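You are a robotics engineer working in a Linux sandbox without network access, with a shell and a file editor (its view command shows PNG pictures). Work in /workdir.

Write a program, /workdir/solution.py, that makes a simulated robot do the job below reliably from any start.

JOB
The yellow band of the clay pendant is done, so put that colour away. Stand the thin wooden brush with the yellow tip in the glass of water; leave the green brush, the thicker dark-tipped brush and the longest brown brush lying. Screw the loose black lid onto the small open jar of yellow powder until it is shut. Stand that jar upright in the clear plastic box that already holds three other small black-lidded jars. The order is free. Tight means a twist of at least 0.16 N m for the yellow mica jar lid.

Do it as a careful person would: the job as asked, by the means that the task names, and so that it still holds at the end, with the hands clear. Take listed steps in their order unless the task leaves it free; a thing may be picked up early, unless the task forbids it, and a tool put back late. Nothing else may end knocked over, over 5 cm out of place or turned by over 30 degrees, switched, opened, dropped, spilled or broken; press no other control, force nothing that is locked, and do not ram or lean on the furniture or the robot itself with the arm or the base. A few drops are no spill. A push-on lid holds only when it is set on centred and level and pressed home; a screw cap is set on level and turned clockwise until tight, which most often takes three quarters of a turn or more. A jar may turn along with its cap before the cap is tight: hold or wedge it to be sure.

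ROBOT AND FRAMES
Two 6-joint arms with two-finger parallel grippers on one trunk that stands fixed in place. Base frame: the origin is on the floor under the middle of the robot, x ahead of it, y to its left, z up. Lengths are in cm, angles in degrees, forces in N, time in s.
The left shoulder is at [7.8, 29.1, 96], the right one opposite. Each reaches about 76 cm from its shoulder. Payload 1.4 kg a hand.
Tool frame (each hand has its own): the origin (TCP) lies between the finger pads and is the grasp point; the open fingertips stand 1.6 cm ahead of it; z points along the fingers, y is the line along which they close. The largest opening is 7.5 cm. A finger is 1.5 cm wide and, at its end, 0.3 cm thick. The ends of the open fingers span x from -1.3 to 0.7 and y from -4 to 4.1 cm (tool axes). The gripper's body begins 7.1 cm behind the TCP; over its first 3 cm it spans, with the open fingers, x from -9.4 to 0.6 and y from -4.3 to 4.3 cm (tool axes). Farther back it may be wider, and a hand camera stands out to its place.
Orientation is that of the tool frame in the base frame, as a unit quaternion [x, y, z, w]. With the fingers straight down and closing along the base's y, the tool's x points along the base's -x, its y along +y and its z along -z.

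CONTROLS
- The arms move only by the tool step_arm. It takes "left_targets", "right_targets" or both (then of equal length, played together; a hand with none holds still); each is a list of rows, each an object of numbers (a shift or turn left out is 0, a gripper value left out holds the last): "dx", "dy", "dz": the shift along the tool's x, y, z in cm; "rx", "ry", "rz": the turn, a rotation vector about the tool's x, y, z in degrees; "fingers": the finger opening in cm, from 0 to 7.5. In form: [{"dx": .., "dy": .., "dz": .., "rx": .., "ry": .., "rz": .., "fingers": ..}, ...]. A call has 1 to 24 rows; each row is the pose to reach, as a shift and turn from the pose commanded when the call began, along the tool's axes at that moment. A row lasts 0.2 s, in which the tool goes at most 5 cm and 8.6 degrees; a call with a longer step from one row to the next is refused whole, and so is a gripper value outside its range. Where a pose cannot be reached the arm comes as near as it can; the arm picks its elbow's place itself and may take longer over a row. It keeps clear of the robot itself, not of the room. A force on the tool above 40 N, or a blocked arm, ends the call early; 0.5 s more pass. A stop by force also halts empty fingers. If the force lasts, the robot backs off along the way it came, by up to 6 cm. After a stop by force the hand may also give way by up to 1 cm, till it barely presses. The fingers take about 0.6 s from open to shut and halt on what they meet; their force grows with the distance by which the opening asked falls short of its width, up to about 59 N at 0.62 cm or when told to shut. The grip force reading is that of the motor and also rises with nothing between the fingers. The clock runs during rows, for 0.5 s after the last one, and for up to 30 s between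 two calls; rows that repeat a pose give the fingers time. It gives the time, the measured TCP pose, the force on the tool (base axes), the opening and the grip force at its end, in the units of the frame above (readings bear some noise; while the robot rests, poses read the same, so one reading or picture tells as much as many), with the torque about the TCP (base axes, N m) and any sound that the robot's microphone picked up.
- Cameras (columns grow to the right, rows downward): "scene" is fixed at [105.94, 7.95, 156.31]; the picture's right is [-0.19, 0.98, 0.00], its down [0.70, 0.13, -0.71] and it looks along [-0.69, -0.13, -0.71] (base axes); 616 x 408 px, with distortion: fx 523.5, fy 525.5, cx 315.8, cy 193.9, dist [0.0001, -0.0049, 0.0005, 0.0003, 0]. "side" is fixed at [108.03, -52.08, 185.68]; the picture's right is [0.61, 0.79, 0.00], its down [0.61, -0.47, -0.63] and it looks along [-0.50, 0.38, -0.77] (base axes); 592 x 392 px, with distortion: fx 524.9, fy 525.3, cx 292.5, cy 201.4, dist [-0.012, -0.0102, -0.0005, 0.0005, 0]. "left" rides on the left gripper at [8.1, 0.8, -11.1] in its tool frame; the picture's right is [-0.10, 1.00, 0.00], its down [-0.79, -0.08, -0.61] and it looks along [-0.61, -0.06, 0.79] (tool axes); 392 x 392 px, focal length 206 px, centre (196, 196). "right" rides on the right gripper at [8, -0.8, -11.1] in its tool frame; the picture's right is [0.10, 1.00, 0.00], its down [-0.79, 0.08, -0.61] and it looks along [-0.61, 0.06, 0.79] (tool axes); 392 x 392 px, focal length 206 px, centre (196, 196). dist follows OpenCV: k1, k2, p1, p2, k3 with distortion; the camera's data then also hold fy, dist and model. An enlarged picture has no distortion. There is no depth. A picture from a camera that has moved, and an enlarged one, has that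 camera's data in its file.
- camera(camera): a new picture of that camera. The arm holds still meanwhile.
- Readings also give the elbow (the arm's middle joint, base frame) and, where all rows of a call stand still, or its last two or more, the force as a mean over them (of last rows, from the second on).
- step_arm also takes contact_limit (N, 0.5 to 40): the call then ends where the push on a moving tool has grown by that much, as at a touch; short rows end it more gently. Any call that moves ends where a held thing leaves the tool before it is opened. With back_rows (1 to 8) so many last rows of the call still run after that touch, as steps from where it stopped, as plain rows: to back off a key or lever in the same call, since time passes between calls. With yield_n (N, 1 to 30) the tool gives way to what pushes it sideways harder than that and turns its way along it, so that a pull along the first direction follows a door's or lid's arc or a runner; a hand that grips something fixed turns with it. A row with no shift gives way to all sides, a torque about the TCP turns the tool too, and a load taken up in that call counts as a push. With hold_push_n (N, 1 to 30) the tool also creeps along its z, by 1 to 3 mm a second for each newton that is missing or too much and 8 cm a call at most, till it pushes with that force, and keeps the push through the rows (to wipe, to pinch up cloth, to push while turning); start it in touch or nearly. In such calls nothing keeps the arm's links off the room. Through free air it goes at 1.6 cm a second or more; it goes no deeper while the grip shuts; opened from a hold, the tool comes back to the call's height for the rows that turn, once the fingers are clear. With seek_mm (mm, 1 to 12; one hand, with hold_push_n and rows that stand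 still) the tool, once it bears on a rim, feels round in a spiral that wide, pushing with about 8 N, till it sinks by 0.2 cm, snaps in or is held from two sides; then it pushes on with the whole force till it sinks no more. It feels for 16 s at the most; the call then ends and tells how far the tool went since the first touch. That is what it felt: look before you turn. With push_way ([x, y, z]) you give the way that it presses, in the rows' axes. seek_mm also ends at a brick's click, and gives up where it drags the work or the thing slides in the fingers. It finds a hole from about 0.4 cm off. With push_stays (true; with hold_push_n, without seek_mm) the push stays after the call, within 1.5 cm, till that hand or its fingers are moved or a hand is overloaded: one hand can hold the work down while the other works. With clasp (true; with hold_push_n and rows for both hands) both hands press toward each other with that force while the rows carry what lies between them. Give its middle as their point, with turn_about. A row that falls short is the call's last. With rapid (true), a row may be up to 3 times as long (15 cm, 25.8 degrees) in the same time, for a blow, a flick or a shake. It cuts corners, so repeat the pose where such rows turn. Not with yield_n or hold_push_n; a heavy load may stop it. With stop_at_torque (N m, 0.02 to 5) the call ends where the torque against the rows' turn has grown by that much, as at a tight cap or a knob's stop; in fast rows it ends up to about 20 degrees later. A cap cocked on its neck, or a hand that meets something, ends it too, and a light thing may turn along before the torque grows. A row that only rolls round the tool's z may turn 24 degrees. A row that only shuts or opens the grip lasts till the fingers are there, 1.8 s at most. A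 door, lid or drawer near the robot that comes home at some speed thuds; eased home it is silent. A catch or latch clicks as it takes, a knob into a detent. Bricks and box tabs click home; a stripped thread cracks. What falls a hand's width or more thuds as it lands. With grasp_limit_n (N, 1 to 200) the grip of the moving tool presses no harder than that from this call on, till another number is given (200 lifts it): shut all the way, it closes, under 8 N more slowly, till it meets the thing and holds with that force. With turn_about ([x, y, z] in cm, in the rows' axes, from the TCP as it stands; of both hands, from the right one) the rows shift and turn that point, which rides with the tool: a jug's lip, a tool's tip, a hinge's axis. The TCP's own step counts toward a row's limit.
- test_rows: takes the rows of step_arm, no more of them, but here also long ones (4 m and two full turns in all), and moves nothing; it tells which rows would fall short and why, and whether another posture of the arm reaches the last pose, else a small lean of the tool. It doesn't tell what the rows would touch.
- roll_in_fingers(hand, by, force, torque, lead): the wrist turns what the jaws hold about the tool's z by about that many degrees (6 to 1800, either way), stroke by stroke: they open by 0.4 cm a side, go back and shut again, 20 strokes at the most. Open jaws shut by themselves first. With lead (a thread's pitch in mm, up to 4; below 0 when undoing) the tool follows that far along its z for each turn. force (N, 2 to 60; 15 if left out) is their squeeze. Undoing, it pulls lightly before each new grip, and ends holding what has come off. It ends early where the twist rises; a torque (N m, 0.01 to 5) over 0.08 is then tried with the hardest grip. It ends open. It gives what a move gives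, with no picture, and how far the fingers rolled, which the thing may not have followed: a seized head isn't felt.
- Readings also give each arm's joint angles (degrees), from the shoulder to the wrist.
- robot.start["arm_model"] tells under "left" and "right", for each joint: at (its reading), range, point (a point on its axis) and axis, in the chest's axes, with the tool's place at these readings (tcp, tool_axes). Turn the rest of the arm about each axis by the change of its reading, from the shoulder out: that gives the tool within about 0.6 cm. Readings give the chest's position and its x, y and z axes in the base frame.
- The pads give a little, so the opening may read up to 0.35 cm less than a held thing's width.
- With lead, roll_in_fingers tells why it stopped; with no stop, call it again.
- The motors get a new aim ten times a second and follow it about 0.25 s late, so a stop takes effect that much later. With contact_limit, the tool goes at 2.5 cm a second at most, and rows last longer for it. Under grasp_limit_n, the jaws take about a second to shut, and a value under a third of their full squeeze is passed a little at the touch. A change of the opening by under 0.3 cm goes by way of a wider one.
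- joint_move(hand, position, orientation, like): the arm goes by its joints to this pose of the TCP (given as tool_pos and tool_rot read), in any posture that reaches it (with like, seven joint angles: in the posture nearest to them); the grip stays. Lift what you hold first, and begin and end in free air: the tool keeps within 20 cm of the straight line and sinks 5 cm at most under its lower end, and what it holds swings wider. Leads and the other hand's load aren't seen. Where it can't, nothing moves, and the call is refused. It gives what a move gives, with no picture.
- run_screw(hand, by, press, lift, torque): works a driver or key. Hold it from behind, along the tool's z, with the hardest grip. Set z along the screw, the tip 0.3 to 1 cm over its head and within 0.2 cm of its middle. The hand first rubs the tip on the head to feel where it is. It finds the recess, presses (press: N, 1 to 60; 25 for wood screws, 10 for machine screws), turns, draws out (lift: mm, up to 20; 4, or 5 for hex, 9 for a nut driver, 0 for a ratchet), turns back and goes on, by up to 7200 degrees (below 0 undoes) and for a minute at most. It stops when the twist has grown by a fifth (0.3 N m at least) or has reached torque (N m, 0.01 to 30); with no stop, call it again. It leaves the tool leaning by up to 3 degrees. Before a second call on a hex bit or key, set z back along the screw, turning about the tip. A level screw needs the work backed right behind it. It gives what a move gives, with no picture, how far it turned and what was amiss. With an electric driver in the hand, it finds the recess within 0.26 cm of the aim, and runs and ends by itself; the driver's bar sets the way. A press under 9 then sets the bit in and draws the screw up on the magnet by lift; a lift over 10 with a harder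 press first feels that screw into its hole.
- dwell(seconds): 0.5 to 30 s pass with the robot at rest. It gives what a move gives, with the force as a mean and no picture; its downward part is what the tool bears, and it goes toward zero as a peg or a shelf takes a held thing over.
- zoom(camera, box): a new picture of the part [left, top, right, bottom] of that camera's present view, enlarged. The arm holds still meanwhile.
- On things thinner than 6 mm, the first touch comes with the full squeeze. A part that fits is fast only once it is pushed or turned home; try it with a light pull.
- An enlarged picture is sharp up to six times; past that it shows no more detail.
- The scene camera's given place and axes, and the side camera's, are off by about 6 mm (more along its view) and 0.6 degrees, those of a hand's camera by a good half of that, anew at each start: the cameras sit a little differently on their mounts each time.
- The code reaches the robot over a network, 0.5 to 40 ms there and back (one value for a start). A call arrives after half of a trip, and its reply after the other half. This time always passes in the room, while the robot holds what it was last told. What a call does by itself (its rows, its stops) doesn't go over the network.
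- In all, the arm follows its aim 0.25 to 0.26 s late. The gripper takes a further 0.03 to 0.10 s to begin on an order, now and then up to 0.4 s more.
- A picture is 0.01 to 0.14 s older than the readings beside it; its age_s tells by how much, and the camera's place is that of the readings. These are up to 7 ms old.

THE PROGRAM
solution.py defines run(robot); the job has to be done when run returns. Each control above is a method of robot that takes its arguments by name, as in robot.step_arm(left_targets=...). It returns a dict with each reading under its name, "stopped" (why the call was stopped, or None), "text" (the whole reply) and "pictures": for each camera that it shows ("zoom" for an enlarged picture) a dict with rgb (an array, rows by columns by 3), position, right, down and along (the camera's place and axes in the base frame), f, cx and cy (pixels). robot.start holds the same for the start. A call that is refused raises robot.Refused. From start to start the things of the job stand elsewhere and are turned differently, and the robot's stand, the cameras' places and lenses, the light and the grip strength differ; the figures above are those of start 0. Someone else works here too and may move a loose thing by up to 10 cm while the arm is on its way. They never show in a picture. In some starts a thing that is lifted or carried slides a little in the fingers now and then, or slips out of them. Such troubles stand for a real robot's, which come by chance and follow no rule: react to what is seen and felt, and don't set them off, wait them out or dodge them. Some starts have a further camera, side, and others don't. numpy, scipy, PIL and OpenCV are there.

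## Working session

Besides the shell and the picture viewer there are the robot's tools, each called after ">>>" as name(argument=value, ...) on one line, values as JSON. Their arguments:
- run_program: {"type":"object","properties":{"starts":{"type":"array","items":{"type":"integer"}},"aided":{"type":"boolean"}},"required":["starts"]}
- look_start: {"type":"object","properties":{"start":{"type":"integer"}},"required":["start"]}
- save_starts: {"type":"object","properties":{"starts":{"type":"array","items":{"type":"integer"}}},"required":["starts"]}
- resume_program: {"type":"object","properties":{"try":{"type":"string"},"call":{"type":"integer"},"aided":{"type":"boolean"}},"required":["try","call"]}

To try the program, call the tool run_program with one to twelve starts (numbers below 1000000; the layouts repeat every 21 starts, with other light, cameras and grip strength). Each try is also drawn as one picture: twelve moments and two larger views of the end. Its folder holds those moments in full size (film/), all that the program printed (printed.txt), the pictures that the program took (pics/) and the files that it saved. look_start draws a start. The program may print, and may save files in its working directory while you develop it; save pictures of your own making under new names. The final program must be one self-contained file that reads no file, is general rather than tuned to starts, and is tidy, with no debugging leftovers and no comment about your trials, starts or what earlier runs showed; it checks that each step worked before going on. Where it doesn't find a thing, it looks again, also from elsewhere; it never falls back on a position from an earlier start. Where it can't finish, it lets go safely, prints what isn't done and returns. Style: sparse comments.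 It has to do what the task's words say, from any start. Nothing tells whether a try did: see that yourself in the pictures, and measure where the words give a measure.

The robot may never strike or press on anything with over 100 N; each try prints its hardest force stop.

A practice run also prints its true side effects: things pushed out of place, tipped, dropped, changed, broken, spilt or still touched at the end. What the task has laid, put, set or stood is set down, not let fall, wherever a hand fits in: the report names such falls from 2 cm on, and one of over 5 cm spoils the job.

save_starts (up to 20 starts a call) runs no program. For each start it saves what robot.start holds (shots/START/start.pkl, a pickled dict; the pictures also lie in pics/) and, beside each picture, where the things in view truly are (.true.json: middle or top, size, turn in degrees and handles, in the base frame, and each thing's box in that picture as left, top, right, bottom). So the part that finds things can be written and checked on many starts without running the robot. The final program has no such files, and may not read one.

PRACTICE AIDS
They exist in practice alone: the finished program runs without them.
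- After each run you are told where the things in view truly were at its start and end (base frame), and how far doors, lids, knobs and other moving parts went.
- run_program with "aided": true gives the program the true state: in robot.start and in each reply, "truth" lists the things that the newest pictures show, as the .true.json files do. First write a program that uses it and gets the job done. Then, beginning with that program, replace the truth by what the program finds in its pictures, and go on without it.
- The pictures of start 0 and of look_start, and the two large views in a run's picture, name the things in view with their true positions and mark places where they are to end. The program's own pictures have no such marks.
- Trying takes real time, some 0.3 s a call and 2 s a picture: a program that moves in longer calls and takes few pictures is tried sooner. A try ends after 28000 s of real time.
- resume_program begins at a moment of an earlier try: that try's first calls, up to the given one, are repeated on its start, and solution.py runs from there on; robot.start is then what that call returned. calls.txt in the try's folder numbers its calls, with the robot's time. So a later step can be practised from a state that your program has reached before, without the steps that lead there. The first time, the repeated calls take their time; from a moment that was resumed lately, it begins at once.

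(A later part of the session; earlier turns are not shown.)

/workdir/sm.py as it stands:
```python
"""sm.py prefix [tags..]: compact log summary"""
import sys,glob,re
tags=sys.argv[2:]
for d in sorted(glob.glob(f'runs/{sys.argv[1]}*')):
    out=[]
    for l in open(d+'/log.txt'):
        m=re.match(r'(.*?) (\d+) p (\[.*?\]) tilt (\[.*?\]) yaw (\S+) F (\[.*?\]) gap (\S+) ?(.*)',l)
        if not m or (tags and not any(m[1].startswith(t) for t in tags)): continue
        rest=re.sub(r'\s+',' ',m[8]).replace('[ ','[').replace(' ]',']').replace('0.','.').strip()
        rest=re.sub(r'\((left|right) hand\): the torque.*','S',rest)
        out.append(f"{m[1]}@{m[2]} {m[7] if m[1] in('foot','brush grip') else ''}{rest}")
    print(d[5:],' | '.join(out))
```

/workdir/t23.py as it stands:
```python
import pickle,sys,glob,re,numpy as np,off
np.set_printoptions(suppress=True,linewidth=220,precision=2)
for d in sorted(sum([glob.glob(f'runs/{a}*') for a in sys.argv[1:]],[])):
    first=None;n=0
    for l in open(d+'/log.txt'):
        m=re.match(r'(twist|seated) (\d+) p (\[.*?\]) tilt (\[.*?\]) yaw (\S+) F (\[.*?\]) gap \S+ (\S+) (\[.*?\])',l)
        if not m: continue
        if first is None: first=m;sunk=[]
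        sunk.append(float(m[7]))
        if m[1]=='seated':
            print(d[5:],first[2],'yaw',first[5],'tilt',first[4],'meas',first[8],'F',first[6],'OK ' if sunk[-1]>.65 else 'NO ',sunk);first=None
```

```bash
cd /workdir && cat src/p5_room.py src/p6_things.py
```

```text
# ---------------------------------------------------------------- obstacles

def hand_points(gap):
    """Points all over a hand with that opening, in its tool frame."""
    t, across, outer, side = (a.ravel() for a in np.meshgrid([0, 0.08, 0.18, 0.3, 0.45, 0.6, 0.8, 1], [0, 0.5, 1], [0, 1], [-1, 1]))
    fingers = np.stack([0.63 - 9.6 * t * across, side * (gap / 2 + outer * (0.3 + 2.6 * t)), 1.6 - 7.6 * t], -1)
    body = list(itertools.product((0.6, -4.4, -9.4), (-5.5, -2.7, 0, 2.7, 5.5), (-7.1, -10)))
    camera = list(itertools.product((3, 5, 6.7, 8.1, 9.5), (-2, 0, 2), (-9.7, -11.1, -12.5)))
    return np.concatenate([fingers, body, camera])


class Post:
    """What stands within radius of a level line or point, up to its height."""

    def __init__(self, ends, radius):
        self.ends, self.radius = np.reshape(ends, (-1, 3)), radius
        self.weight = 100 if len(self.ends) == 1 else 45

    def clearance(self, points):
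        way, offsets = (self.ends[-1] - self.ends[0])[:2], points[:, :2] - self.ends[0, :2]
        along = np.clip(offsets @ way / (way @ way + 1e-9), 0, 1)
        beside = np.linalg.norm(offsets - along[:, None] * way, axis=1) - self.radius
        return np.hypot(np.maximum(beside, 0), np.maximum(points[:, 2] - self.ends[0, 2], 0)).min()


class Relief:
    """How high things stand on the worktop, from the levels at which the views agree."""

    STEP = 0.4

    def __init__(self, views, level):
        self.grid, self.level = Grid(5), level
        rises = np.arange(26) * self.STEP
        agreement = np.array([self._agreement(views, level + rise) for rise in rises])
        sure = agreement.max(0) > 0.2
        self.height = np.where(sure, rises[agreement.argmax(0)], 0).astype(np.float32)
        flat = cv2.morphologyEx(np.uint8(agreement[0] > np.maximum(agreement[2:].max(0), 0.25)), cv2.MORPH_OPEN, np.ones((3, 3)))
        self.worktop = cv2.fillConvexPoly(0 * flat, cv2.convexHull(cv2.findNonZero(flat)), 1)
        self.posts = {}
        self._layers = None

    def _agreement(self, views, z):
        total = np.zeros(self.grid.shape + (3,), np.float32)
        own, count = np.zeros((2,) + self.grid.shape, np.float32)
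        for view in views:
            rgb, valid = view.top(z, self.grid)
            detail = cv2.GaussianBlur(np.log(rgb.astype(np.float32) + 12), (0, 0), 0.7)
            detail -= cv2.GaussianBlur(detail, (0, 0), 2.0)
            valid = cv2.erode(np.uint8(valid), np.ones((5, 5)))
            detail *= (valid / np.sqrt(cv2.GaussianBlur((detail ** 2).sum(2), (0, 0), 1.7) + 0.03 ** 2))[..., None]
            total += detail
            own += (detail ** 2).sum(2)
            count += valid
        return cv2.GaussianBlur(((total ** 2).sum(2) - own) / (count * (count - 1) + 6), (0, 0), 1.7)

    def paint(self, points, width, height):
        cells = np.round((np.reshape(points, (-1, 3))[:, 1::-1] - [self.grid.y, self.grid.x]) * self.grid.res).astype(np.int32)
        cv2.polylines(self.height, [np.repeat(cells, 2, 0)], True, height, int(width * self.grid.res))
        self._layers = None

    def add(self, name, post):
        self.paint(post.ends, 2 * post.radius + 2, 0)
        self.posts[name] = post

    def crowding(self, points, but=()):
        """A cost for how near these points come to things; posts are the things whose shape is known."""
        if self._layers is None:
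            self._layers = np.array([cv2.GaussianBlur(np.float32(self.height > 0.75 * rise + 0.1), (0, 0), (0.25 + 0.12 * rise) * self.grid.res)
                                     for rise in np.arange(36) * self.STEP])
        cells = np.c_[(points[:, 2] - self.level) / self.STEP, (points[:, :2] - [self.grid.x, self.grid.y]) * self.grid.res]
        cost = self._layers[tuple(np.clip(np.round(cells).astype(int), 0, np.array(self._layers.shape) - 1).T)].sum()
        return float(cost) + sum(post.weight * np.exp(-post.clearance(points) / 0.4) for name, post in self.posts.items() if name not in but)

    def free_spots(self, radius):
        """Places with no raised thing within radius, well inside the worktop."""
        room = cv2.distanceTransform(np.pad(self.worktop & (self.height < 0.5), 1), cv2.DIST_L2, 5)[1:-1, 1:-1] / self.grid.res
        inside = cv2.distanceTransform(np.pad(self.worktop, 1), cv2.DIST_L2, 5)[1:-1, 1:-1] / self.grid.res
        spots = self.grid.places(self.level)[::4, ::4][((room > radius) & (inside > 3.5))[::4, ::4]]
        return [s for s in spots if all(post.clearance(s[None]) > radius + 0.5 for post in self.posts.values())]
# ---------------------------------------------------------------- finding things

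def covered(views):
    """The part of the searched area that the scene camera's view (the first) shows."""
    grid = Grid(1)
    row, column, rows, columns = cv2.boundingRect(np.uint8(views[0].top(WORKTOP, grid)[1].T))
    return grid.x + row, grid.x + row + rows - 1, grid.y + column, grid.y + column + columns - 1


def merged(views, z, grid):
    """The median of the views laid onto the level z."""
    tops = [view.top(z, grid) for view in views]
    stack = np.sort([np.where(valid[..., None], rgb, np.uint8(255)) for rgb, valid in tops], 0)
    count = np.sum([valid for _, valid in tops], 0)[None, ..., None]
    middle = [np.take_along_axis(stack, k, 0)[0] for k in (np.maximum(count - 1, 0) // 2, count // 2 % len(views))]
    return np.mean(middle, 0, dtype=np.float32)


def edge_field(views, z, grid):
    """The edges that the views agree on at the level z, as complex numbers with twice the angle of their normals."""
    total, count = np.zeros(grid.shape, np.complex64), np.zeros(grid.shape, np.float32)
    for view in views:
        rgb, valid = view.top(z, grid)
        valid = cv2.erode(np.uint8(valid), np.ones((5, 5))) > 0
        if valid.any():
            tone = tones(rgb, 0.6)
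            a, b = cv2.Sobel(tone, -1, 0, 1), cv2.Sobel(tone, -1, 1, 0)
            aa, bb, ab = (cv2.GaussianBlur(m @ np.ones(3, np.float32), (0, 0), 0.8) for m in (a * a, b * b, a * b))
            total += valid * (aa - bb + 2j * ab) / (aa + bb + 3 * np.median((aa + bb)[valid]) + 1e-3)
            count += valid
    return total / (count + 1)


def peaks(score, grid, z, spacing, least):
    """The local maxima above least, best first, as (score, place)."""
    size = 2 * int(spacing * grid.res) + 1
    rows, columns = np.nonzero((score == cv2.dilate(score, np.ones((size, size)))) & (score > least))
    order = np.argsort(-score[rows, columns])[:12]
    return list(zip(score[rows, columns][order], grid.place(rows[order], columns[order], z)))


def circles(views, z, radius, least):
    """The likeliest centres of a circle on the level z, with their scores."""
    grid = Grid(8, covered(views))
    field, steps = edge_field(views, z, grid), np.arange(-int(radius + 1) * 8, int(radius + 1) * 8 + 1) / 8
    offset = steps[:, None] + 1j * steps
    kernel = np.exp(-((np.abs(offset) - radius) / 0.12) ** 2 + 2j * np.angle(offset))
    score = sum(cv2.filter2D(np.float32(part(field)), -1, part(kernel)) for part in (np.real, np.imag))
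    return peaks(score / np.abs(kernel).sum(), grid, z, 1.0, least)


def colours(views, points):
    """Per view that shows most of these points, their colours."""
    seen = [(view, view.pixel(points)) for view in views]
    return [view.sample(view.rgb, pixels)[view.shows(pixels)] for view, pixels in seen if view.shows(pixels).mean() > 0.6]


def disc(centre, radii):
    return np.concatenate([ring(centre, radius, 20)[0] for radius in radii])


def yellowness(views, points):
    """How far the colour at these points leans from blue or grey toward yellow, in the sharper views."""
    means = [np.float32(rgb).mean(0) + 6 for rgb in colours(views, points)]
    return np.percentile([(rgb[:2].min() - rgb[2]) / rgb.max() for rgb in means] or [0], 70)


def is_black(views, top):
    """Whether the disc of a lid is dark; in some views it may glare."""
    points = disc(top, (0.5, 0.9, 1.3))
    shades = [np.median(rgb.max(1)) for rgb in colours(views, points)]
    return np.percentile(shades or [255], 30) < 70 and yellowness(views, points) < 0.4


def closed_jars(views, level, least=0.36):
    return [(s, top) for s, top in circles(views, level + 0.1 + CLOSED_HEIGHT, LID_RADIUS, least) if is_black(views, top)]


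def find_lid(views, level):
    jars = closed_jars(views, level)
    for score, top in circles(views, level + 0.1 + LID_HEIGHT, LID_RADIUS, 0.43):
        if is_black(views, top) and all(s < score or apart(top, jar) > 2.5 for s, jar in jars):
            return top
    return None


def find_jar(views, level):
    mouths = circles(views, level + 0.05 + JAR_HEIGHT, 1.5, 0.4)
    return next((top for _, top in mouths if yellowness(views, disc(top - 0.6 * UP, (0.5, 1.0))) > 0.4), None)


def find_glass(views, level):
    return next((rim for _, rim in circles(views, level + 0.1 + GLASS_HEIGHT, GLASS_RADIUS - 0.1, 0.28)), None)


def darkness(views, z, grid):
    """For each cell of the level z, the part of the views that show something black there."""
    tops = [(rgb.max(2), valid) for rgb, valid in (view.top(z, grid) for view in views) if valid.any()]
    votes = sum(valid & (shade < 0.42 * np.percentile(shade[valid], 65)) for shade, valid in tops)
    return np.float32(votes / (sum(valid for _, valid in tops) + 0.5))


def rectangle(yaw, size):
    return np.array([(1, 1), (1, -1), (-1, -1), (-1, 1)]) * size / 2 @ heading(np.array([yaw, yaw + 90]))


def find_box(views, level):
    """The corners of the clear box's rim: the best rectangle, free on its outside, around a heap of black things."""
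    coarse, fine = Grid(3, covered(views)), Grid(10, covered(views))
    dark = cv2.morphologyEx(darkness(views, level + 2.5, coarse), cv2.MORPH_TOPHAT, np.ones((19, 19)))
    heaps = cv2.filter2D(dark, -1, np.float32(cv2.getStructuringElement(cv2.MORPH_ELLIPSE, (29, 29)))) / coarse.res ** 2
    field = edge_field(views, level + BOX_HEIGHT, fine)
    field = cv2.GaussianBlur(np.dstack([field.real, field.imag]).astype(np.float32), (0, 0), 2)

    def along(corners, yaw):
        sides = np.linspace(corners, np.roll(corners, -1, 1), 16, axis=2)[:, :, 1:-1]
        return (fine.sample(field, sides.reshape(-1, 56, 3)) @ heading(2 * yaw)[:2]).reshape(-1, 4, 14)

    best, found = 0.06, None
    for area, heap in peaks(cv2.GaussianBlur(heaps, (0, 0), 3), coarse, level + BOX_HEIGHT, 5, 4):
        centres = Grid.around(heap, 4.5, 3).places(heap[2]).reshape(-1, 1, 3)
        for yaw in range(0, 180, 2):
            rim, outside = (along(centres + rectangle(yaw, BOX_SIZE + more), yaw) for more in (0, 3))
            sides = rim.mean(2) * [1, -1, 1, -1] - 0.5 * np.abs(outside).mean(2)
            score = np.maximum(sides, 0).prod(1) ** 0.25 * min(area / 22, 1)
            if score.max() > best:
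                best, found = score.max(), centres[score.argmax()] + rectangle(yaw, BOX_SIZE)
    return found


def ridge(middle, one_side, other_side):
    """How much the middle stands out from two sides that are alike."""
    standing = np.sqrt(np.maximum(((middle - one_side) * (middle - other_side)).sum(-1), 0))
    return np.maximum(standing - 0.6 * np.linalg.norm(one_side - other_side, axis=-1), 0)


def align_rod(tone, ends, reach):
    """Shift the ends of a line sideways until it runs along the middle of a rod; tone gives the colour at points."""
    across = unit(np.cross(ends[1] - ends[0], UP))
    for step in (0.1, 0.025):
        shifts = np.array(list(itertools.product(np.arange(-reach, reach + step / 2, step), repeat=2)))
        lines = ends + shifts[..., None] * across
        points = np.linspace(lines[:, 0], lines[:, 1], 40, axis=1)
        sides = [tone(points + offset * across) for offset in (-0.6, 0.6)]
        score = np.mean([ridge(tone(points + offset * across), *sides).mean(1) for offset in (-0.3, -0.15, 0, 0.15, 0.3)], 0)
        ends, reach = lines[score.argmax()], 0.1
    return ends, float(score.max())


def extend_rod(tone, ends):
    """The ends of the rod along which this line runs; it may touch something on one side."""
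    way, steps = unit(ends[1] - ends[0]), np.arange(-30, 30, 0.1)
    points, across = ends.mean(0) + steps[:, None] * way, np.cross(way, UP)
    standing = np.max([np.linalg.norm(tone(points + near * across) - tone(points + far * across), axis=-1)
                       for near, far in ((-0.05, -0.65), (0.05, 0.65))], 0)
    on = np.uint8(standing > 0.3 * np.median(standing[270:330]) + 0.03)
    runs = np.cumsum(1 - cv2.morphologyEx(on[None], cv2.MORPH_CLOSE, np.ones((1, 5)))[0])
    return points[np.flatnonzero((runs == np.median(runs[290:311])) | (np.abs(steps) < 0.5))[[0, -1]]]


def find_rods(views, level):
    """The ends of all thin straight things that lie on the worktop."""
    grid, z = Grid(10, covered(views)), level + ROD_HEIGHT
    image = tones(merged(views, z, grid))

    def tone(points):
        return grid.sample(image, points)

    places = grid.places(z)
    strength = np.max([ridge(image, tone(places - 0.6 * way), tone(places + 0.6 * way)) for way in heading(np.arange(0, 180, 15))], 0)
    lines = cv2.HoughLinesP(np.uint8(strength > 0.25), 1, np.pi / 360, 60, minLineLength=75, maxLineGap=6)
    lines = [] if lines is None else [grid.place(line[1::2], line[::2], z) for line in lines[:, 0]]
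    rods = []

    def is_new(ends):
        return all(Post(rod, 0).clearance(ends.mean(0)[None]) > 0.7 for rod in rods)

    for ends in filter(is_new, sorted(lines, key=lambda ends: -apart(*ends))):
        for reach in (0.5, 0.2):
            ends = extend_rod(tone, align_rod(tone, ends, reach)[0])
        if 7 < apart(*ends) < 32 and is_new(ends) and np.median(grid.sample(strength, np.linspace(*ends, 40))) > 0.16:
            rods.append(ends)
    return rods


def yellow_tip(views, tip, way):
    """How clearly a rod begins with yellow bristles ahead of a grey ferrule."""
    bristles, ferrule = (yellowness(views, tip + np.linspace(*part, 8)[:, None] * way) for part in ((0.3, 1.1), (1.8, 3.2)))
    return bristles - max(ferrule, 0.15)


def find_brush(views, level):
    """The tip and the far end of the brush with the yellow tip."""
    best, found = 0.18, None
    for rod in find_rods(views, level):
        for tip, end in (rod, rod[::-1]):
            way = unit(end - tip)
            score = yellow_tip(views, tip, way) * np.exp(-((apart(tip, end) - BRUSH_LENGTH) / 5) ** 2)
            if score > best:
                best, found = score, np.array([tip, tip + BRUSH_LENGTH * way])
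    return found


def locate_brush(view, ends):
    """The brush, lined up with what a close view shows of it; or None."""
    image, line = tones(view.rgb), np.linspace(*ends, 81)
    shown = np.flatnonzero(view.shows(view.pixel(line)))
    if len(shown) < 24:
        return None
    part, score = align_rod(lambda points: view.sample(image, view.pixel(points)), line[shown[[0, -1]]], 0.9)
    way = unit(part[1] - part[0])
    tip = part[0] - apart(ends[0], line[shown[0]]) * way
    log("brush seen", view.arm, score, yellow_tip([view], tip, way))
    return np.array([tip, tip + BRUSH_LENGTH * way]) if score > 0.2 and yellow_tip([view], tip, way) > 0.12 else None


def rod_scores(views, firsts, lasts):
    """For lines in space, how well the views show a rod along each."""
    points, total, count = np.linspace(firsts, lasts, 20, axis=1), 0, 0
    for view in views:
        across, image = unit(np.cross(points - view.C, (lasts - firsts)[:, None])), tones(view.rgb)
        middle, *sides = (view.pixel(points + k * across) for k in (0, -0.65, 0.65))
        standing, shown = ridge(*(view.sample(image, pixels) for pixels in (middle, *sides))), view.shows(middle)
        total, count = total + (np.minimum(standing, 0.4) * shown).sum(1), count + shown.sum(1)
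    return total / np.maximum(count, 6 * len(views) + 10)


def holds_brush(views, rim):
    """Whether a brush leans out of the glass."""
    around, aside, rise = (a.ravel() for a in np.meshgrid(np.arange(0, 360, 3), np.arange(-20, 21, 4), np.radians(np.arange(49, 66, 2.5))))
    ways = heading(around + aside) * np.cos(rise)[:, None] + UP * np.sin(rise)[:, None]
    firsts = rim + (GLASS_RADIUS - 0.6) * heading(around)
    scores = rod_scores(views, firsts + ways, firsts + 10 * ways)
    log("leaning", views[1].arm, scores.max(), around[scores.argmax()], aside[scores.argmax()], np.degrees(rise[scores.argmax()]))
    return scores.max() > 0.22


FINDERS = {"glass": find_glass, "jar": find_jar, "lid": find_lid, "brush": find_brush, "box": find_box}
```

```bash
cd /workdir; python3 sm.py 032 leaning swung 'brush seen' 'box like' berth turn foot; python3 t23.py 032
```

```text
032_start137402 foot@92 3.36 | turn@94 89.57 | foot@102 3.36 | turn@104 89.8 | foot@110 3.36 | turn@112 88.06 | foot@118 3.38 | turn@119 5.47 S | foot@127 3.36 | turn@128 .56 S | berth@132 40 | box likeness@163 .87 | brush seen@178 .63 .38 | swung@191 .4 1.0 -.35 .21 | leaning@237 .3 318 4 51.5
032_start250881 foot@102 3.4 | turn@104 89.49 | foot@113 3.38 | turn@115 89.45 | foot@120 3.38 | turn@122 87.31 | foot@130 3.4 | turn@131 5.7 S | foot@140 3.38 | turn@141 .15 S | berth@145 40 | box likeness@173 .85 | brush seen@185 .62 .37 | swung@197 .37 -.5 -.05 .2 | leaning@241 .27 312 0 51.5
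032_start3117 foot@84 3.34 | turn@86 88.92 | foot@92 3.34 | turn@94 89.01 | foot@99 3.34 | turn@101 87.48 | foot@108 3.38 | turn@109 6.01 S | foot@116 3.34 | turn@117 .47 S | berth@121 35 | box likeness@147 .94 | brush seen@160 .66 .28 | swung@173 .35 2.5 -.2 .27 | leaning@214 .33 330 -12 54.0
032_start333337 foot@83 3.33 | turn@85 89.29 | foot@99 3.33 | turn@101 89.08 | foot@106 3.33 | turn@108 87.53 | foot@113 3.36 | turn@114 4.63 S | foot@121 3.33 | turn@122 .55 S | berth@126 30 | box likeness@151 .86 | brush seen@164 .66 .37 | swung@176 .4 -.5 -.05 .21 | leaning@215 .34 315 -8 51.5
032_start412096 foot@83 3.39 | turn@85 89.57 | foot@90 3.39 | turn@92 89.54 | foot@97 3.39 | turn@99 87.23 | foot@104 3.41 | turn@105 5.6 S | foot@111 3.39 | turn@112 .83 S | berth@116 40 | box likeness@142 .89 | brush seen@156 .61 .38 | swung@168 .38 -2.0 .25 .22 | leaning@209 .32 324 -4 51.5
032_start48213 foot@91 3.36 | turn@93 89.44 | foot@100 3.36 | turn@102 89.49 | foot@107 3.39 | turn@109 87.69 | foot@114 3.39 | turn@115 2.51 S | foot@123 3.33 | turn@124 .56 S | berth@128 35 | box likeness@155 .84 | brush seen@168 .68 .27 | swung@183 .39 1.0 -.35 .22 | leaning@227 .29 303 8 51.5
032_start587341 foot@91 3.35 | turn@93 89.32 | foot@99 3.35 | turn@101 89.5 | foot@107 3.36 | turn@109 87.21 | foot@115 3.37 | turn@116 6.1 S | foot@123 3.35 | turn@124 .97 S | berth@128 45 | box likeness@155 .9 | brush seen@167 .66 .38 | swung@180 .4 -.5 .25 .27 | leaning@229 .34 279 -4 54.0
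032_start640027 foot@119 3.35 | turn@121 89.59 | foot@127 3.31 | turn@129 89.55 | foot@135 3.31 | turn@137 87.93 | foot@144 3.35 | turn@145 6.87 S | foot@152 3.31 | turn@153 .38 S | berth@157 30 | box likeness@185 .85 | brush seen@197 .66 .34 | swung@210 .36 2.5 .1 .24 | leaning@258 .3 306 4 51.5
032_start731958 foot@82 3.42 | turn@84 89.43 | foot@89 3.42 | turn@91 89.21 | foot@96 3.42 | turn@98 87.8 | foot@105 3.4 | turn@106 5.75 S | foot@112 3.42 | turn@113 1.4 S | berth@117 35 | box likeness@143 .88 | brush seen@156 .62 .35 | swung@168 .37 2.5 -.95 .27 | leaning@209 .25 321 0 51.5
032_start866420 foot@85 3.4 | turn@87 89.81 | foot@95 3.38 | turn@97 89.22 | foot@102 3.38 | turn@104 88.03 | foot@114 3.42 | turn@115 2.58 S | foot@121 3.4 | turn@122 .72 S | berth@126 35 | box likeness@151 .89 | brush seen@165 .68 .29 | swung@180 .4 -.5 -.2 .22 | leaning@223 .33 318 4 49.0
032_start90555 foot@87 3.36 | turn@89 89.52 | foot@97 3.39 | turn@99 89.74 | foot@109 3.39 | turn@111 88.03 | foot@117 3.42 | turn@118 4.57 S | foot@125 3.39 | turn@126 1.33 S | berth@130 35 | box likeness@156 .88 | brush seen@169 .65 .36 | swung@182 .39 -.5 -.95 .21 | leaning@224 .28 309 4 51.5
032_start954113 foot@95 3.4 | turn@97 89.43 | foot@104 3.4 | turn@106 88.83 | foot@111 3.4 | turn@113 87.56 | foot@118 3.42 | turn@119 4.12 S | foot@125 3.4 | turn@126 .47 S | berth@130 40 | box likeness@157 .84 | brush seen@171 .66 .31 | swung@186 .39 1.0 -.5 .21 | leaning@224 .34 318 8 51.5
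032_start137402 76 yaw 90 tilt [-0. -0.] meas [ 0.12 -0.07] F [ 4. -1.  6.] OK  [0.06, 0.75, 0.93]
032_start250881 75 yaw 90 tilt [ 0. -0.] meas [-0.01 -0.08] F [-0.  1.  3.] NO  [0.29, 0.28, 0.27, 0.24]
032_start250881 87 yaw 90 tilt [ 1. -0.] meas [ 0.06 -0.2 ] F [ 2. -2.  4.] OK  [0.3, 1.04, 1.14]
032_start3117 67 yaw 90 tilt [ 0. -0.] meas [ 0.08 -0.03] F [-1.  0.  4.] OK  [0.12, 0.11, 0.95, 0.92]
032_start333337 69 yaw 90 tilt [-0. -0.] meas [ 0.02 -0.07] F [1. 0. 4.] OK  [0.15, 0.95, 1.06]
032_start412096 69 yaw 90 tilt [-1. -0.] meas [-0.08 -0.04] F [0. 1. 1.] OK  [0.79, 1.1]
032_start48213 76 yaw 90 tilt [ 0. -1.] meas [ 0.05 -0.21] F [0. 0. 2.] NO  [0.17, 0.6, 0.64, 0.62]
032_start587341 76 yaw 90 tilt [-0. -1.] meas [-0.03 -0.15] F [ 3. -1.  6.] OK  [0.18, 0.97, 1.05]
032_start640027 75 yaw 90 tilt [ 0. -0.] meas [0.2  0.02] F [ 2. -1.  5.] NO  [0.01, -0.06, -0.03, -0.06]
032_start640027 91 yaw 90 tilt [ 0. -0.] meas [ 0.06 -0.03] F [-1.  0.  3.] NO  [0.18, 0.17, 0.14, 0.13]
032_start640027 106 yaw 90 tilt [-0.  0.] meas [-0.24  0.11] F [ 1. -0. -0.] OK  [0.84, 0.96]
032_start731958 67 yaw -50 tilt [0. 0.] meas [0.03 0.11] F [-1. -1.  3.] OK  [0.5, 0.8, 0.84]
032_start866420 69 yaw 90 tilt [-0. -0.] meas [-0.15 -0.02] F [-4.  2.  1.] OK  [0.81, 1.0]
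032_start90555 67 yaw -50 tilt [0. 0.] meas [-0.02 -0.09] F [ 1. -1.  4.] OK  [0.09, 0.65, 0.87]
032_start954113 67 yaw 90 tilt [ 0. -0.] meas [ 0.02 -0.07] F [ 2. -0.  4.] NO  [0.2, 0.22, 0.18, 0.16]
032_start954113 81 yaw 90 tilt [ 0. -0.] meas [-0.02 -0.1 ] F [1. 0. 5.] OK  [0.12, 0.93, 0.99]
```

```bash
cd /workdir && cat src/p3_view.py src/p4_find.py; cat off.py t17.py devwrap.py
```

```text
# ---------------------------------------------------------------- pictures

def camera_axes(picture):
    return orthonormal(np.array([picture["right"], picture["down"], picture["along"]], float).T)


class View:
    """A picture with its pinhole camera; mask marks the pixels that show the room."""

    def __init__(self, picture):
        self.rgb = np.asarray(picture["rgb"], np.uint8)
        self.C, self.R = np.array(picture["position"], float), camera_axes(picture)
        self.f, self.c = float(picture["f"]), np.array([picture["cx"], picture["cy"]]) - 0.5
        self.mask = np.full(self.rgb.shape[:2], 255, np.uint8)
        self.arm = None

    def pixel(self, points):
        x = (np.asarray(points, float) - self.C) @ self.R
        return x[..., :2] / np.maximum(x[..., 2:], 1e-2) * self.f + self.c

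    def ray(self, pixels):
        n = (np.asarray(pixels, float) - self.c) / self.f
        return np.concatenate([n, np.ones_like(n[..., :1])], -1) @ self.R.T

    def on_level(self, pixels, z):
        ray = self.ray(pixels)
        return self.C + ray * ((z - self.C[2]) / ray[..., 2])[..., None]

    def scale(self, point):
        """Pixels to the cm at a point."""
        return self.f / max((point - self.C) @ self.R[:, 2], 1.0)

    def sample(self, image, pixels):
        flat = np.clip(pixels, -9, 3e4).astype(np.float32).reshape(-1, pixels.shape[-2], 2)
        values = cv2.remap(image, flat[..., 0], flat[..., 1], cv2.INTER_LINEAR)
        return values.reshape(pixels.shape[:-1] + image.shape[2:])

    def shows(self, pixels):
        return self.sample(self.mask, pixels) > 250

    def box_around(self, point, radius):
        size = np.array(self.rgb.shape[1::-1], float)
        reach = np.ptp(self.pixel(point + radius * np.vstack([np.eye(3), -np.eye(3)])), axis=0)
        span = size * np.clip((reach / size).max(), 1 / 6, 1)
        corner = np.clip(self.pixel(point) - span / 2, 0, size - span)
        return [int(v) for v in np.r_[corner, corner + span]]

    def hide(self, points):
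        outline = cv2.convexHull(np.clip(self.pixel(points), -9000, 9000).astype(np.int32))
        cv2.fillConvexPoly(self.mask, outline, 0)

    def hide_gripper(self, gap):
        p, R = self.tool
        finger = np.array([(0.8, -0.12, 1.72), (0.8, 0.5, 1.72), (-0.2, -0.12, 1.72), (0.9, 2.9, -6), (0.9, -0.12, -6),
                           (-9, -0.12, -6), (-9, 2.9, -6)]) + [0, gap / 2, 0]
        body = np.array(list(itertools.product((-10, 0.6), (-7, 7), (-5.5, -12))))
        for part in (finger, finger * [1, -1, 1], body):
            self.hide(part @ R.T + p)

    def top(self, z, grid):
        """The picture laid onto the level z, and where it is valid."""
        onto = np.array([[0, 1 / grid.res, grid.x], [1 / grid.res, 0, grid.y], [0, 0, z]]) - np.outer(self.C, UP)
        H = np.array([[self.f, 0, self.c[0]], [0, self.f, self.c[1]], [0, 0, 1]]) @ self.R.T @ onto
        size = grid.shape[::-1]
        rgb = cv2.warpPerspective(self.rgb, H, size, flags=cv2.INTER_CUBIC | cv2.WARP_INVERSE_MAP,
                                  borderMode=cv2.BORDER_REPLICATE)
        valid = cv2.warpPerspective(self.mask, H, size, flags=cv2.INTER_NEAREST | cv2.WARP_INVERSE_MAP) > 0
        depth = H[2, 0] * np.arange(size[0]) + H[2, 1] * np.arange(size[1])[:, None] + H[2, 2]
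        return rgb, valid & (depth > 1) & (self.f ** 2 * (self.C[2] - z) > 12 * depth ** 3)


class Grid:
    """A raster over the worktop: rows run along x, columns along y, res cells to the cm."""

    def __init__(self, res, area=AREA):
        self.res, self.x, self.y = res, area[0], area[2]
        self.shape = int((area[1] - area[0]) * res) + 1, int((area[3] - area[2]) * res) + 1

    @classmethod
    def around(cls, p, radius, res):
        return cls(res, (p[0] - radius, p[0] + radius, p[1] - radius, p[1] + radius))

    def place(self, row, column, z):
        row, column = np.broadcast_arrays(row, column)
        return np.stack([self.x + row / self.res, self.y + column / self.res, np.full(row.shape, float(z))], -1)

    def places(self, z):
        return self.place(np.arange(self.shape[0])[:, None], np.arange(self.shape[1]), z)

    def sample(self, image, points):
        cells = ((points[..., :2] - [self.x, self.y]) * self.res).astype(np.float32).reshape(-1, points.shape[-2], 2)
        values = cv2.remap(image, cells[..., 1], cells[..., 0], cv2.INTER_LINEAR)
        return values.reshape(points.shape[:-1] + image.shape[2:])


class Overhead:
    """The fixed scene camera; its enlarged pictures are joined into one sharp view."""

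    def __init__(self, robot):
        self.robot = robot
        given = View(robot.start["pictures"]["scene"])
        self.C, self.R = given.C, given.R

    def look(self, area=AREA, detail=18.0, height=8.0):
        whole = self.robot.camera(camera="scene")["pictures"]["scene"]
        view = View(whole)
        view.C, view.R = self.C, self.R
        size = np.array(view.rgb.shape[1::-1])
        spots = np.concatenate([Grid(1, area).places(z).reshape(-1, 3) for z in (WORKTOP, WORKTOP + height)])
        zoom = np.clip(detail / view.scale(spots.mean(0)), 1.5, 6)
        spots = np.clip(view.pixel(spots), 0, size - 1)
        tile = (size / zoom).astype(int)
        first = np.minimum(spots.min(0), size - tile)
        last = np.maximum(spots.max(0) - tile, first)
        counts = np.ceil((last - first) / (tile - 5)).astype(int) + 1
        tiles = []
        for corner in itertools.product(*(np.linspace(a, b, n).astype(int) for a, b, n in zip(first, last, counts))):
            if ((spots >= corner) & (spots <= corner + tile)).all(1).any():
                box = [int(v) for v in np.r_[corner, corner + tile]]
                tiles.append(View(self.robot.zoom(camera="scene", box=box)["pictures"]["zoom"]))
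        self._join(view, tiles, whole.get("fy", whole["f"]))
        return view

    def look_at(self, p, radius, detail=24.0, height=5.0):
        return self.look((p[0] - radius, p[0] + radius, p[1] - radius, p[1] + radius), detail, height)

    @staticmethod
    def _join(view, tiles, fy):
        f = tiles[0].f
        c = np.max([t.c * f / t.f for t in tiles], 0)
        size = tuple(int(v) for v in c + np.max([(t.rgb.shape[1::-1] - t.c) * f / t.f for t in tiles], 0))

        def lay(image, focal, centre, **options):
            k = f / np.asarray(focal)
            return cv2.warpAffine(image, np.c_[np.diag(k), c - k * centre], size, **options).astype(np.float32)

        whole = lay(view.rgb, (view.f, fy), view.c).max(2)
        total, weight = np.zeros(size[::-1] + (3,), np.float32), np.zeros(size[::-1], np.float32)
        for t in tiles:
            rgb = lay(t.rgb, (t.f, t.f), t.c, flags=cv2.INTER_CUBIC, borderMode=cv2.BORDER_REPLICATE)
            inner = cv2.distanceTransform(np.pad(t.mask[1:-1, 1:-1], 1), cv2.DIST_C, 3)
            inner, bright = lay(inner, (t.f, t.f), t.c) ** 3, rgb.max(2)
            both = (inner > 1) & (bright > 20) & (bright < 240) & (whole < 240)
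            gain = np.median(whole[both] / bright[both]) if both.any() else 1.0
            total += rgb * (gain * inner)[..., None]
            weight += inner
        view.rgb = np.clip(total / np.maximum(weight, 1e-6)[..., None], 0, 255).astype(np.uint8)
        view.mask, view.f, view.c = np.uint8(weight > 0) * 255, f, c


# ---------------------------------------------------------------- calibration

def place_camera(arm, views):
    """Measure where the hand's camera sits, from its open fingertips, which stay dark in all these views."""
    view, (p, R) = views[0], views[0].tool
    bright = np.sort([v.rgb.max(2) for v in views], 0)[-2].astype(np.float32)
    across, along = np.meshgrid(np.arange(-1.3, 1.3, 0.01), np.arange(-2, 1.6, 0.01))
    spread, slopes = arm.gap + 0.34, []
    for side in (-1, 1):
        plane = APEX + np.stack([0.8 * along, side * spread / 2 + across, 0.6 * along], -1)
        patch = view.sample(bright, view.pixel(plane @ R.T + p))
        dark = patch < (np.percentile(patch[:60], 15) + np.median(patch[240:])) / 2
        labels = cv2.connectedComponents(np.uint8(dark))[1]
        finger = labels == np.bincount(labels[:30][dark[:30]]).argmax()
        end = np.flatnonzero(finger.sum(1) > 8).max()
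        rows = slice(max(end - 15, 0), end + 1)
        ray = np.array([plane[end, 0, 0], plane[rows, :, 1][finger[rows]].mean(), plane[end, 0, 2]]) - R.T @ (view.C - p)
        slopes.append(ray / ray[2])
    eye = APEX - np.mean(slopes, 0) * spread / (slopes[1][1] - slopes[0][1])
    if np.linalg.norm(eye - arm.eye) > 1.8 or abs(slopes[1][0] - slopes[0][0]) > 0.012:
        return False
    arm.eye = eye
    return True


def features(view):
    grid = Grid(12)
    rgb, valid = view.top(WORKTOP + 0.7, grid)
    valid = cv2.erode(np.uint8(valid), np.ones((9, 9), np.uint8))
    x, y, w, h = cv2.boundingRect(valid)
    if min(w, h) < 30:
        return None
    sift = cv2.SIFT_create(nfeatures=2500, contrastThreshold=0.012, edgeThreshold=12, enable_precise_upscale=True)
    keys, looks = sift.detectAndCompute(cv2.cvtColor(rgb[y:y + h, x:x + w], cv2.COLOR_RGB2GRAY), valid[y:y + h, x:x + w])
    if len(keys) < 10:
        return None
    cells = np.array([k.pt for k in keys]) + [x, y]
    places = grid.place(cells[:, 1], cells[:, 0], WORKTOP + 0.7)
    return {"place": places, "ray": (view.pixel(places) - view.c) / view.f,
            "look": np.sqrt(looks / np.maximum(looks.sum(1, keepdims=True), 1)),
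            "angle": np.array([k.angle for k in keys]), "size": np.array([k.size for k in keys])}


def matches(a, b, reach):
    likeness = a["look"] @ b["look"].T
    for axis in (0, 1):
        likeness[np.abs(a["place"][:, axis, None] - b["place"][:, axis]) > reach] = 0
    i, j = np.arange(len(likeness)), likeness.argmax(1)
    best, mutual = likeness[i, j], likeness.argmax(0)[j] == i
    likeness[i, j] = 0
    good = (mutual & (1 - best < 0.6 * (1 - np.maximum(likeness.max(1), 0.7)))
            & (np.abs(wrap(a["angle"] - b["angle"][j])) < 25) & (np.abs(np.log(a["size"] / b["size"][j])) < 0.45))
    i, j = i[good], j[good]
    if len(i) >= 8:
        agree = cv2.findHomography(a["place"][i, :2], b["place"][j, :2], cv2.RANSAC, 2.0)[1]
        if agree is not None and agree.sum() >= 7:
            return zip(i[agree[:, 0] > 0], j[agree[:, 0] > 0])
    return []


def landmarks(views, reach):
    """Spots seen in several views: their rough places, and per sighting the view, the spot and the ray."""
    found, parent = [features(v) for v in views], {}

    def root(node):
        while parent.setdefault(node, node) != node:
            node = parent[node]
        return node

    for a, b in itertools.combinations([k for k, f in enumerate(found) if f], 2):
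        for i, j in matches(found[a], found[b], reach):
            parent[root((a, i))] = root((b, j))
    tracks, places, sightings = {}, [], []
    for node in list(parent):
        tracks.setdefault(root(node), []).append(node)
    for track in tracks.values():
        seen = {v for v, _ in track}
        if len(seen) == len(track) and (len(track) > 2 or 0 in seen):
            sightings += [(v, len(places), *found[v]["ray"][i]) for v, i in track]
            places.append(np.mean([found[v]["place"][i] for v, i in track], 0))
    if len(places) < 40:
        raise Trouble("the cameras see too little in common")
    sightings = np.array(sightings)
    return np.array(places), sightings[:, 0].astype(int), sightings[:, 1].astype(int), sightings[:, 2:]


def calibrate(views, arms, given, reach):
    """Bundle adjustment of the arms' errors and the scene camera (views[0], nominally at given).

    Returns the places of the landmarks that the scene camera confirms, and each view's count of good sightings.
    """
    X, of_view, of_spot, rays = landmarks(views, reach)
    n, m = len(views), len(Chain.SPREAD)
    own = m * len(arms)
    spread = np.r_[np.tile(Chain.SPREAD, len(arms)), [0.45] * 6, ([0.07] * 3 + [0.15] * 3) * (n - 1)]
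    state = np.r_[np.concatenate([arm.chain.errors for arm in arms]), np.zeros(6 * n)]
    state[own:own + 6] = np.r_[views[0].C - given.C, turn_of(views[0].R @ given.R.T)]

    def cameras(state):
        for k, arm in enumerate(arms):
            arm.chain.set_errors(state[k * m:(k + 1) * m].copy())
        views[0].C, views[0].R = given.C, given.R
        for view in views[1:]:
            view.arm.mount(view)
        extra = state[own:].reshape(n, 6)
        return np.array([v.C for v in views]) + extra[:, :3], turn(extra[:, 3:]) @ np.array([v.R for v in views])

    C, R = cameras(state)
    D = np.c_[np.zeros((6 * n, own)), np.eye(6 * n)]
    for k in range(own):
        C1, R1 = cameras(state + 0.1 * (np.arange(len(state)) == k))
        D[:, k] = np.c_[C1 - C, turn_of(R1 @ R.transpose(0, 2, 1))].ravel() / 0.1
    for step in range(24):
        C, R = cameras(state)
        sight = X[of_spot] - C[of_view]
        x = np.einsum("nji,nj->ni", R[of_view], sight)
        gain = np.linalg.norm(sight, axis=1)[:, None] / 0.04
        miss = (x[:, :2] / x[:, 2:] - rays) * gain
        J = np.concatenate([np.broadcast_to(np.eye(2), (len(x), 2, 2)), -x[:, :2, None] / x[:, 2:, None]], 2)
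        J_spot = (J * (gain / x[:, 2:])[..., None]) @ R[of_view].transpose(0, 2, 1)
        J_view = np.concatenate([-J_spot, np.radians(J_spot @ skew(sight))], 2)
        slack = max(1.0, 4 * reach * 0.75 ** step)
        weight = (1 / (slack + (miss ** 2).sum(1) / slack) ** 2)[:, None, None]
        W_view, W_spot = weight * J_view.transpose(0, 2, 1), weight * J_spot.transpose(0, 2, 1)
        H, g = np.zeros((n, n, 6, 6)), np.zeros((n, 6))
        V, h = np.tile(1e-3 * np.eye(3), (len(X), 1, 1)), np.zeros((len(X), 3))
        np.add.at(H, (of_view, of_view), W_view @ J_view)
        np.add.at(g, of_view, (W_view @ miss[..., None])[..., 0])
        np.add.at(V, of_spot, W_spot @ J_spot)
        np.add.at(h, of_spot, (W_spot @ miss[..., None])[..., 0])
        rise = X[:, 2] - np.median(X[:, 2])
        V[:, 2, 2] += 0.02 / (1 + rise ** 2)
        h[:, 2] += 0.02 * rise / (1 + rise ** 2)
        B = np.zeros((len(X), n, 6, 3))
        B[of_spot, of_view] = W_view @ J_spot
        B, V = B.reshape(len(X), 6 * n, 3), np.linalg.inv(V)
        BV, B = (M.transpose(1, 0, 2).reshape(6 * n, -1) for M in (B @ V, B))
        H = H.transpose(0, 2, 1, 3).reshape(6 * n, 6 * n) - BV @ B.T
        change = -np.linalg.solve(D.T @ H @ D + np.diag(spread ** -2.0), D.T @ (g.ravel() - BV @ h.ravel()) + state / spread ** 2)
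        state = state + change
        X = X - (V @ (h + (B.T @ D @ change).reshape(-1, 3))[..., None])[..., 0]
    for view, place, axes in zip(views, *cameras(state)):
        view.C, view.R = place, axes
    good = (miss ** 2).sum(1) < 6
    support = np.bincount(of_spot[good], minlength=len(X))
    confirmed = [s for s in of_spot[good & (of_view == 0)] if support[s] > 1]
    return X[confirmed], np.bincount(of_view[good], minlength=n)


# ---------------------------------------------------------------- outlines

LEVEL = np.eye(3)


def tones(rgb, blur=0.7):
    """A picture on a scale on which dark and bright edges count alike."""
    return cv2.GaussianBlur(np.log(rgb.astype(np.float32) + 12), (0, 0), blur)


def ring(centre, radius, count=60, axes=LEVEL):
    angles = np.arange(count) * 360 / count
    return centre + radius * heading(angles) @ axes.T, heading(angles + 90) @ axes.T


def wall(view, top, radius, height, axes):
    """The edges that a view has of a cylinder's wall: the near lower rim and both sides, with their tangents."""
    points, tangents = ring(top, radius, 60, axes)
    facing = ((points - top) * (view.C - points)).sum(1) > 0
    drop = -height * axes[:, 2]
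    sides = points[facing != np.roll(facing, 1)]
    sides = np.concatenate([sides + s * drop for s in np.linspace(0.1, 0.9, 5)])
    return np.concatenate([points[facing] + drop, sides]), np.concatenate([tangents[facing], np.tile(drop, (len(sides), 1))])


def lid_edges(view, top, axes):
    bevel = 0.12
    parts = ring(top, LID_RADIUS - bevel, 60, axes), wall(view, top - bevel * axes[:, 2], LID_RADIUS, LID_HEIGHT - bevel, axes)
    return [np.concatenate(p) for p in zip(*parts)]


def jar_edges(view, top, axes):
    parts = ring(top, 1.55, 60, axes), ring(top, 1.39, 60, axes), wall(view, top - 1.2 * axes[:, 2], JAR_RADIUS, 1.8, axes)
    return [np.concatenate(p) for p in zip(*parts)]


def rim_edges(view, top, axes):
    return ring(top, GLASS_RADIUS, 90, axes)


def steps_at(view, tone, points, tangents, shifts, width):
    """For each shift of a curve, the picture's change across it and along it, and which of its points are in view."""
    along = unit(view.pixel(points + 0.01 * tangents) - view.pixel(points)) * max(width * view.scale(points.mean(0)), 0.9)
    pixels = view.pixel(points + shifts[:, None])
    changes = [np.linalg.norm(view.sample(tone, pixels + way) - view.sample(tone, pixels - way), axis=-1)
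               for way in (along[:, ::-1] * [1, -1], along)]
    return *changes, view.shows(pixels)


def fit(view, edges, top, axes, reach, depth):
    """Move a round thing, by reach in its plane and depth along the view, until its edges lie best on the picture's."""
    ways, tone = np.array([axes[:, 0], axes[:, 1], unit(top - view.C)]), tones(view.rgb)
    for step in (0.16, 0.06, 0.02):
        steps = [np.arange(-int(r / s), int(r / s) + 1) * s for r, s in ((reach, step), (reach, step), (depth, 2.5 * step))]
        shifts = np.stack(np.meshgrid(*steps), -1).reshape(-1, 3) @ ways
        across, _, seen = steps_at(view, tone, *edges(view, top, axes), shifts, 0.7 * step + 0.02)
        score = (seen * across / (across + 0.5)).sum(1) / np.maximum(seen.sum(1), 0.7 * seen.sum(1).max() + 1)
        top, reach, depth = top + shifts[score.argmax()], 1.6 * step, min(depth, 3.5 * step)
    return top


def support(view, edges, top, axes):
    """The part of a thing's edges that the picture truly shows."""
    shifts = 0.04 * np.vstack([0 * UP, view.R.T[:2], -view.R.T[:2]])
    across, along, seen = steps_at(view, tones(view.rgb, 1.2), *edges(view, top, axes), shifts, 0.07)
    return ((across > np.maximum(2.5 * along, 0.1)).any(0) & seen[0]).sum() / max(seen[0].sum(), 0.4 * seen.shape[1])


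def locate(view, edges, top, axes=LEVEL, reach=2.0, depth=0.5):
    """The top of a round thing near the expected place, or None."""
    top = fit(view, edges, top, axes, reach, depth)
    return top if support(view, edges, top, axes) > 0.75 else None


def likeness(before, now, centre):
    """How alike two views from about one viewpoint show the surroundings of a point."""
    plane = centre + np.arange(-4, 4, 0.1)[:, None, None] * before.R[:, 1] + np.arange(-8, 8, 0.1)[:, None] * before.R[:, 0]
    patches = [view.sample(tones(view.rgb), view.pixel(plane)) for view in (before, now)]
    before, now = (cv2.GaussianBlur(patch, (0, 0), 1.2) - cv2.GaussianBlur(patch, (0, 0), 5) for patch in patches)
    return float(cv2.matchTemplate(now, before[6:-6, 6:-6], cv2.TM_CCOEFF_NORMED).max())
"""offline helpers: load(run, extra files) -> namespace with the real code and a replaying robot"""
import glob,pickle,sys,numpy as np
np.set_printoptions(suppress=True,linewidth=220,precision=2)
class End(Exception): pass
class Replay:
    class Refused(Exception): pass
    def __init__(s,run):
        d=pickle.load(open(f'/workdir/runs/{run}/rec.pkl','rb'));s.start=d['start'];s.old=d['calls'];s.calls=[]
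    def __getattr__(s,name):
        def call(**kw):
            if len(s.calls)>=len(s.old): raise End()
            n,k,r=s.old[len(s.calls)]
            if n!=name: raise End(f'diverges at {len(s.calls)+1}: {n} vs {name}')
            s.calls.append((n,k,r))
            if isinstance(r,tuple): raise s.Refused(*r)
            return r
        return call
def code(*extra):
    g={}
    for f in sorted(glob.glob('/workdir/src/p*.py'))+list(extra): exec(compile(open(f).read(),f,'exec'),g)
    return g
def trace(run,*extra,moves=None):
    """replay a run with the present code; returns namespace g and all hand views"""
    if extra==('own',):
        g={};exec(compile(open(f'/workdir/runs/{run}/solution.py').read().split('\n_REPLAY =')[0],'own','exec'),g)
    else: g=code(*extra)
    rb=Replay(run);g['REC']=rb;got=[];Arm=g['Arm'];old=Arm.look;oc=Arm.command
    def look(self,box=None):
        v=old(self,box);v.gap=self.gap;v.n=len(rb.calls);got.append(v);return v
    def command(self,aims,*a,**k):
        q0=self.q.copy();r=oc(self,aims,*a,**k)
        if moves and len(rb.calls)>=moves: print('   ',len(rb.calls),len(aims),'moved',self.q-q0,'aim-q',self.aim-self.q,'p',self.p)
        return r
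    Arm.look=look;Arm.command=command
    try: g['run'](rb)
    except End as e: print('END',e)
    return g,got
def draw(v,*sets,k=2):
    import cv2
    im=cv2.resize(v.rgb,None,fx=k,fy=k)
    for P,c in zip(sets,[(255,0,0),(0,255,0),(0,255,255),(255,0,255),(255,255,0)]*5):
        for u in v.pixel(np.array(P,float).reshape(-1,3)): cv2.circle(im,tuple(int(round(x)) for x in np.clip((u+.5)*k-.5,-1e4,1e4)),1,c,-1)
    return im
import off,numpy as np,pickle,sys
g=off.code('dlog.py');rb=off.Replay(sys.argv[1]);g['REC']=rb
g['log']=lambda *a:None
job=g['Job'](rb)
try:
    job.box_jar()
except off.End as e: print('END',e)
print(len(rb.calls),job.known)
for k,p in job.relief.posts.items(): print(k,p.ends.ravel(),p.radius)
old=job.choose
def choose(options,gap,but=(),most=70):
    pts=g['hand_points'](gap)
    for o in options:
        print(o[1].side,o[3:],'%.1f'%o[0],[('%.1f'%job.relief.crowding(pts@R.T+p,but),'%.1f'%job.relief.crowding(pts@R.T+p,list(job.relief.posts))) for p,R in o[2]],[o[1].reaches(*q) for q in o[2]],[np.round(o[1].chain.posture(*q)[0]) for q in o[2]][0])
    return old(options,gap,but,most)
job.choose=choose
try: job.stand_brush()
except Exception as e: print(repr(e))
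import cv2
cv2.imwrite('tmp/rel.png',cv2.resize(cv2.applyColorMap(np.uint8(np.clip(job.relief.height*30,0,255)),cv2.COLORMAP_JET),None,fx=2.5,fy=2.5,interpolation=0))


# ================================================================ development wrapper
import pickle as _pickle, time as _time, traceback as _tb
np.set_printoptions(suppress=True, linewidth=220, precision=2)
_run = run


class _Recorder:
    def __init__(self, robot, old, upto):
        self._robot, self._old, self._upto, self.calls = robot, old, upto, []
        self.start = old["start"] if old else robot.start
        self.Refused = robot.Refused
        self._warned = False

    def __getattr__(self, name):
        def call(**kw):
            n = len(self.calls)
            if self._old and n < self._upto:
                oname, okw, reply = self._old["calls"][n]
                if oname != name:
                    raise RuntimeError(f"replay diverges at call {n + 1}: {oname} vs {name}")
                if str(okw) != str(kw) and not self._warned:
                    self._warned = True
                    print("replay args differ from call", n + 1)
            else:
                try:
                    reply = getattr(self._robot, name)(**kw)
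                except self.Refused as e:
                    reply = e.args
            self.calls.append((name, kw, reply))
            if isinstance(reply, tuple):
                raise self.Refused(*reply)
            return reply
        return call


def run(robot):
    old = _pickle.load(open(f"/workdir/runs/{_REPLAY[0]}/rec.pkl", "rb")) if _REPLAY else None
    rec = _Recorder(robot, old, _REPLAY[1] if _REPLAY else 0)
    globals()["REC"] = rec
    try:
        _run(rec)
    except Exception:
        print(_tb.format_exc()[-700:])
    finally:
        _pickle.dump({"start": rec.start, "calls": rec.calls}, open("rec.pkl", "wb"))
        print("calls", len(rec.calls))
```

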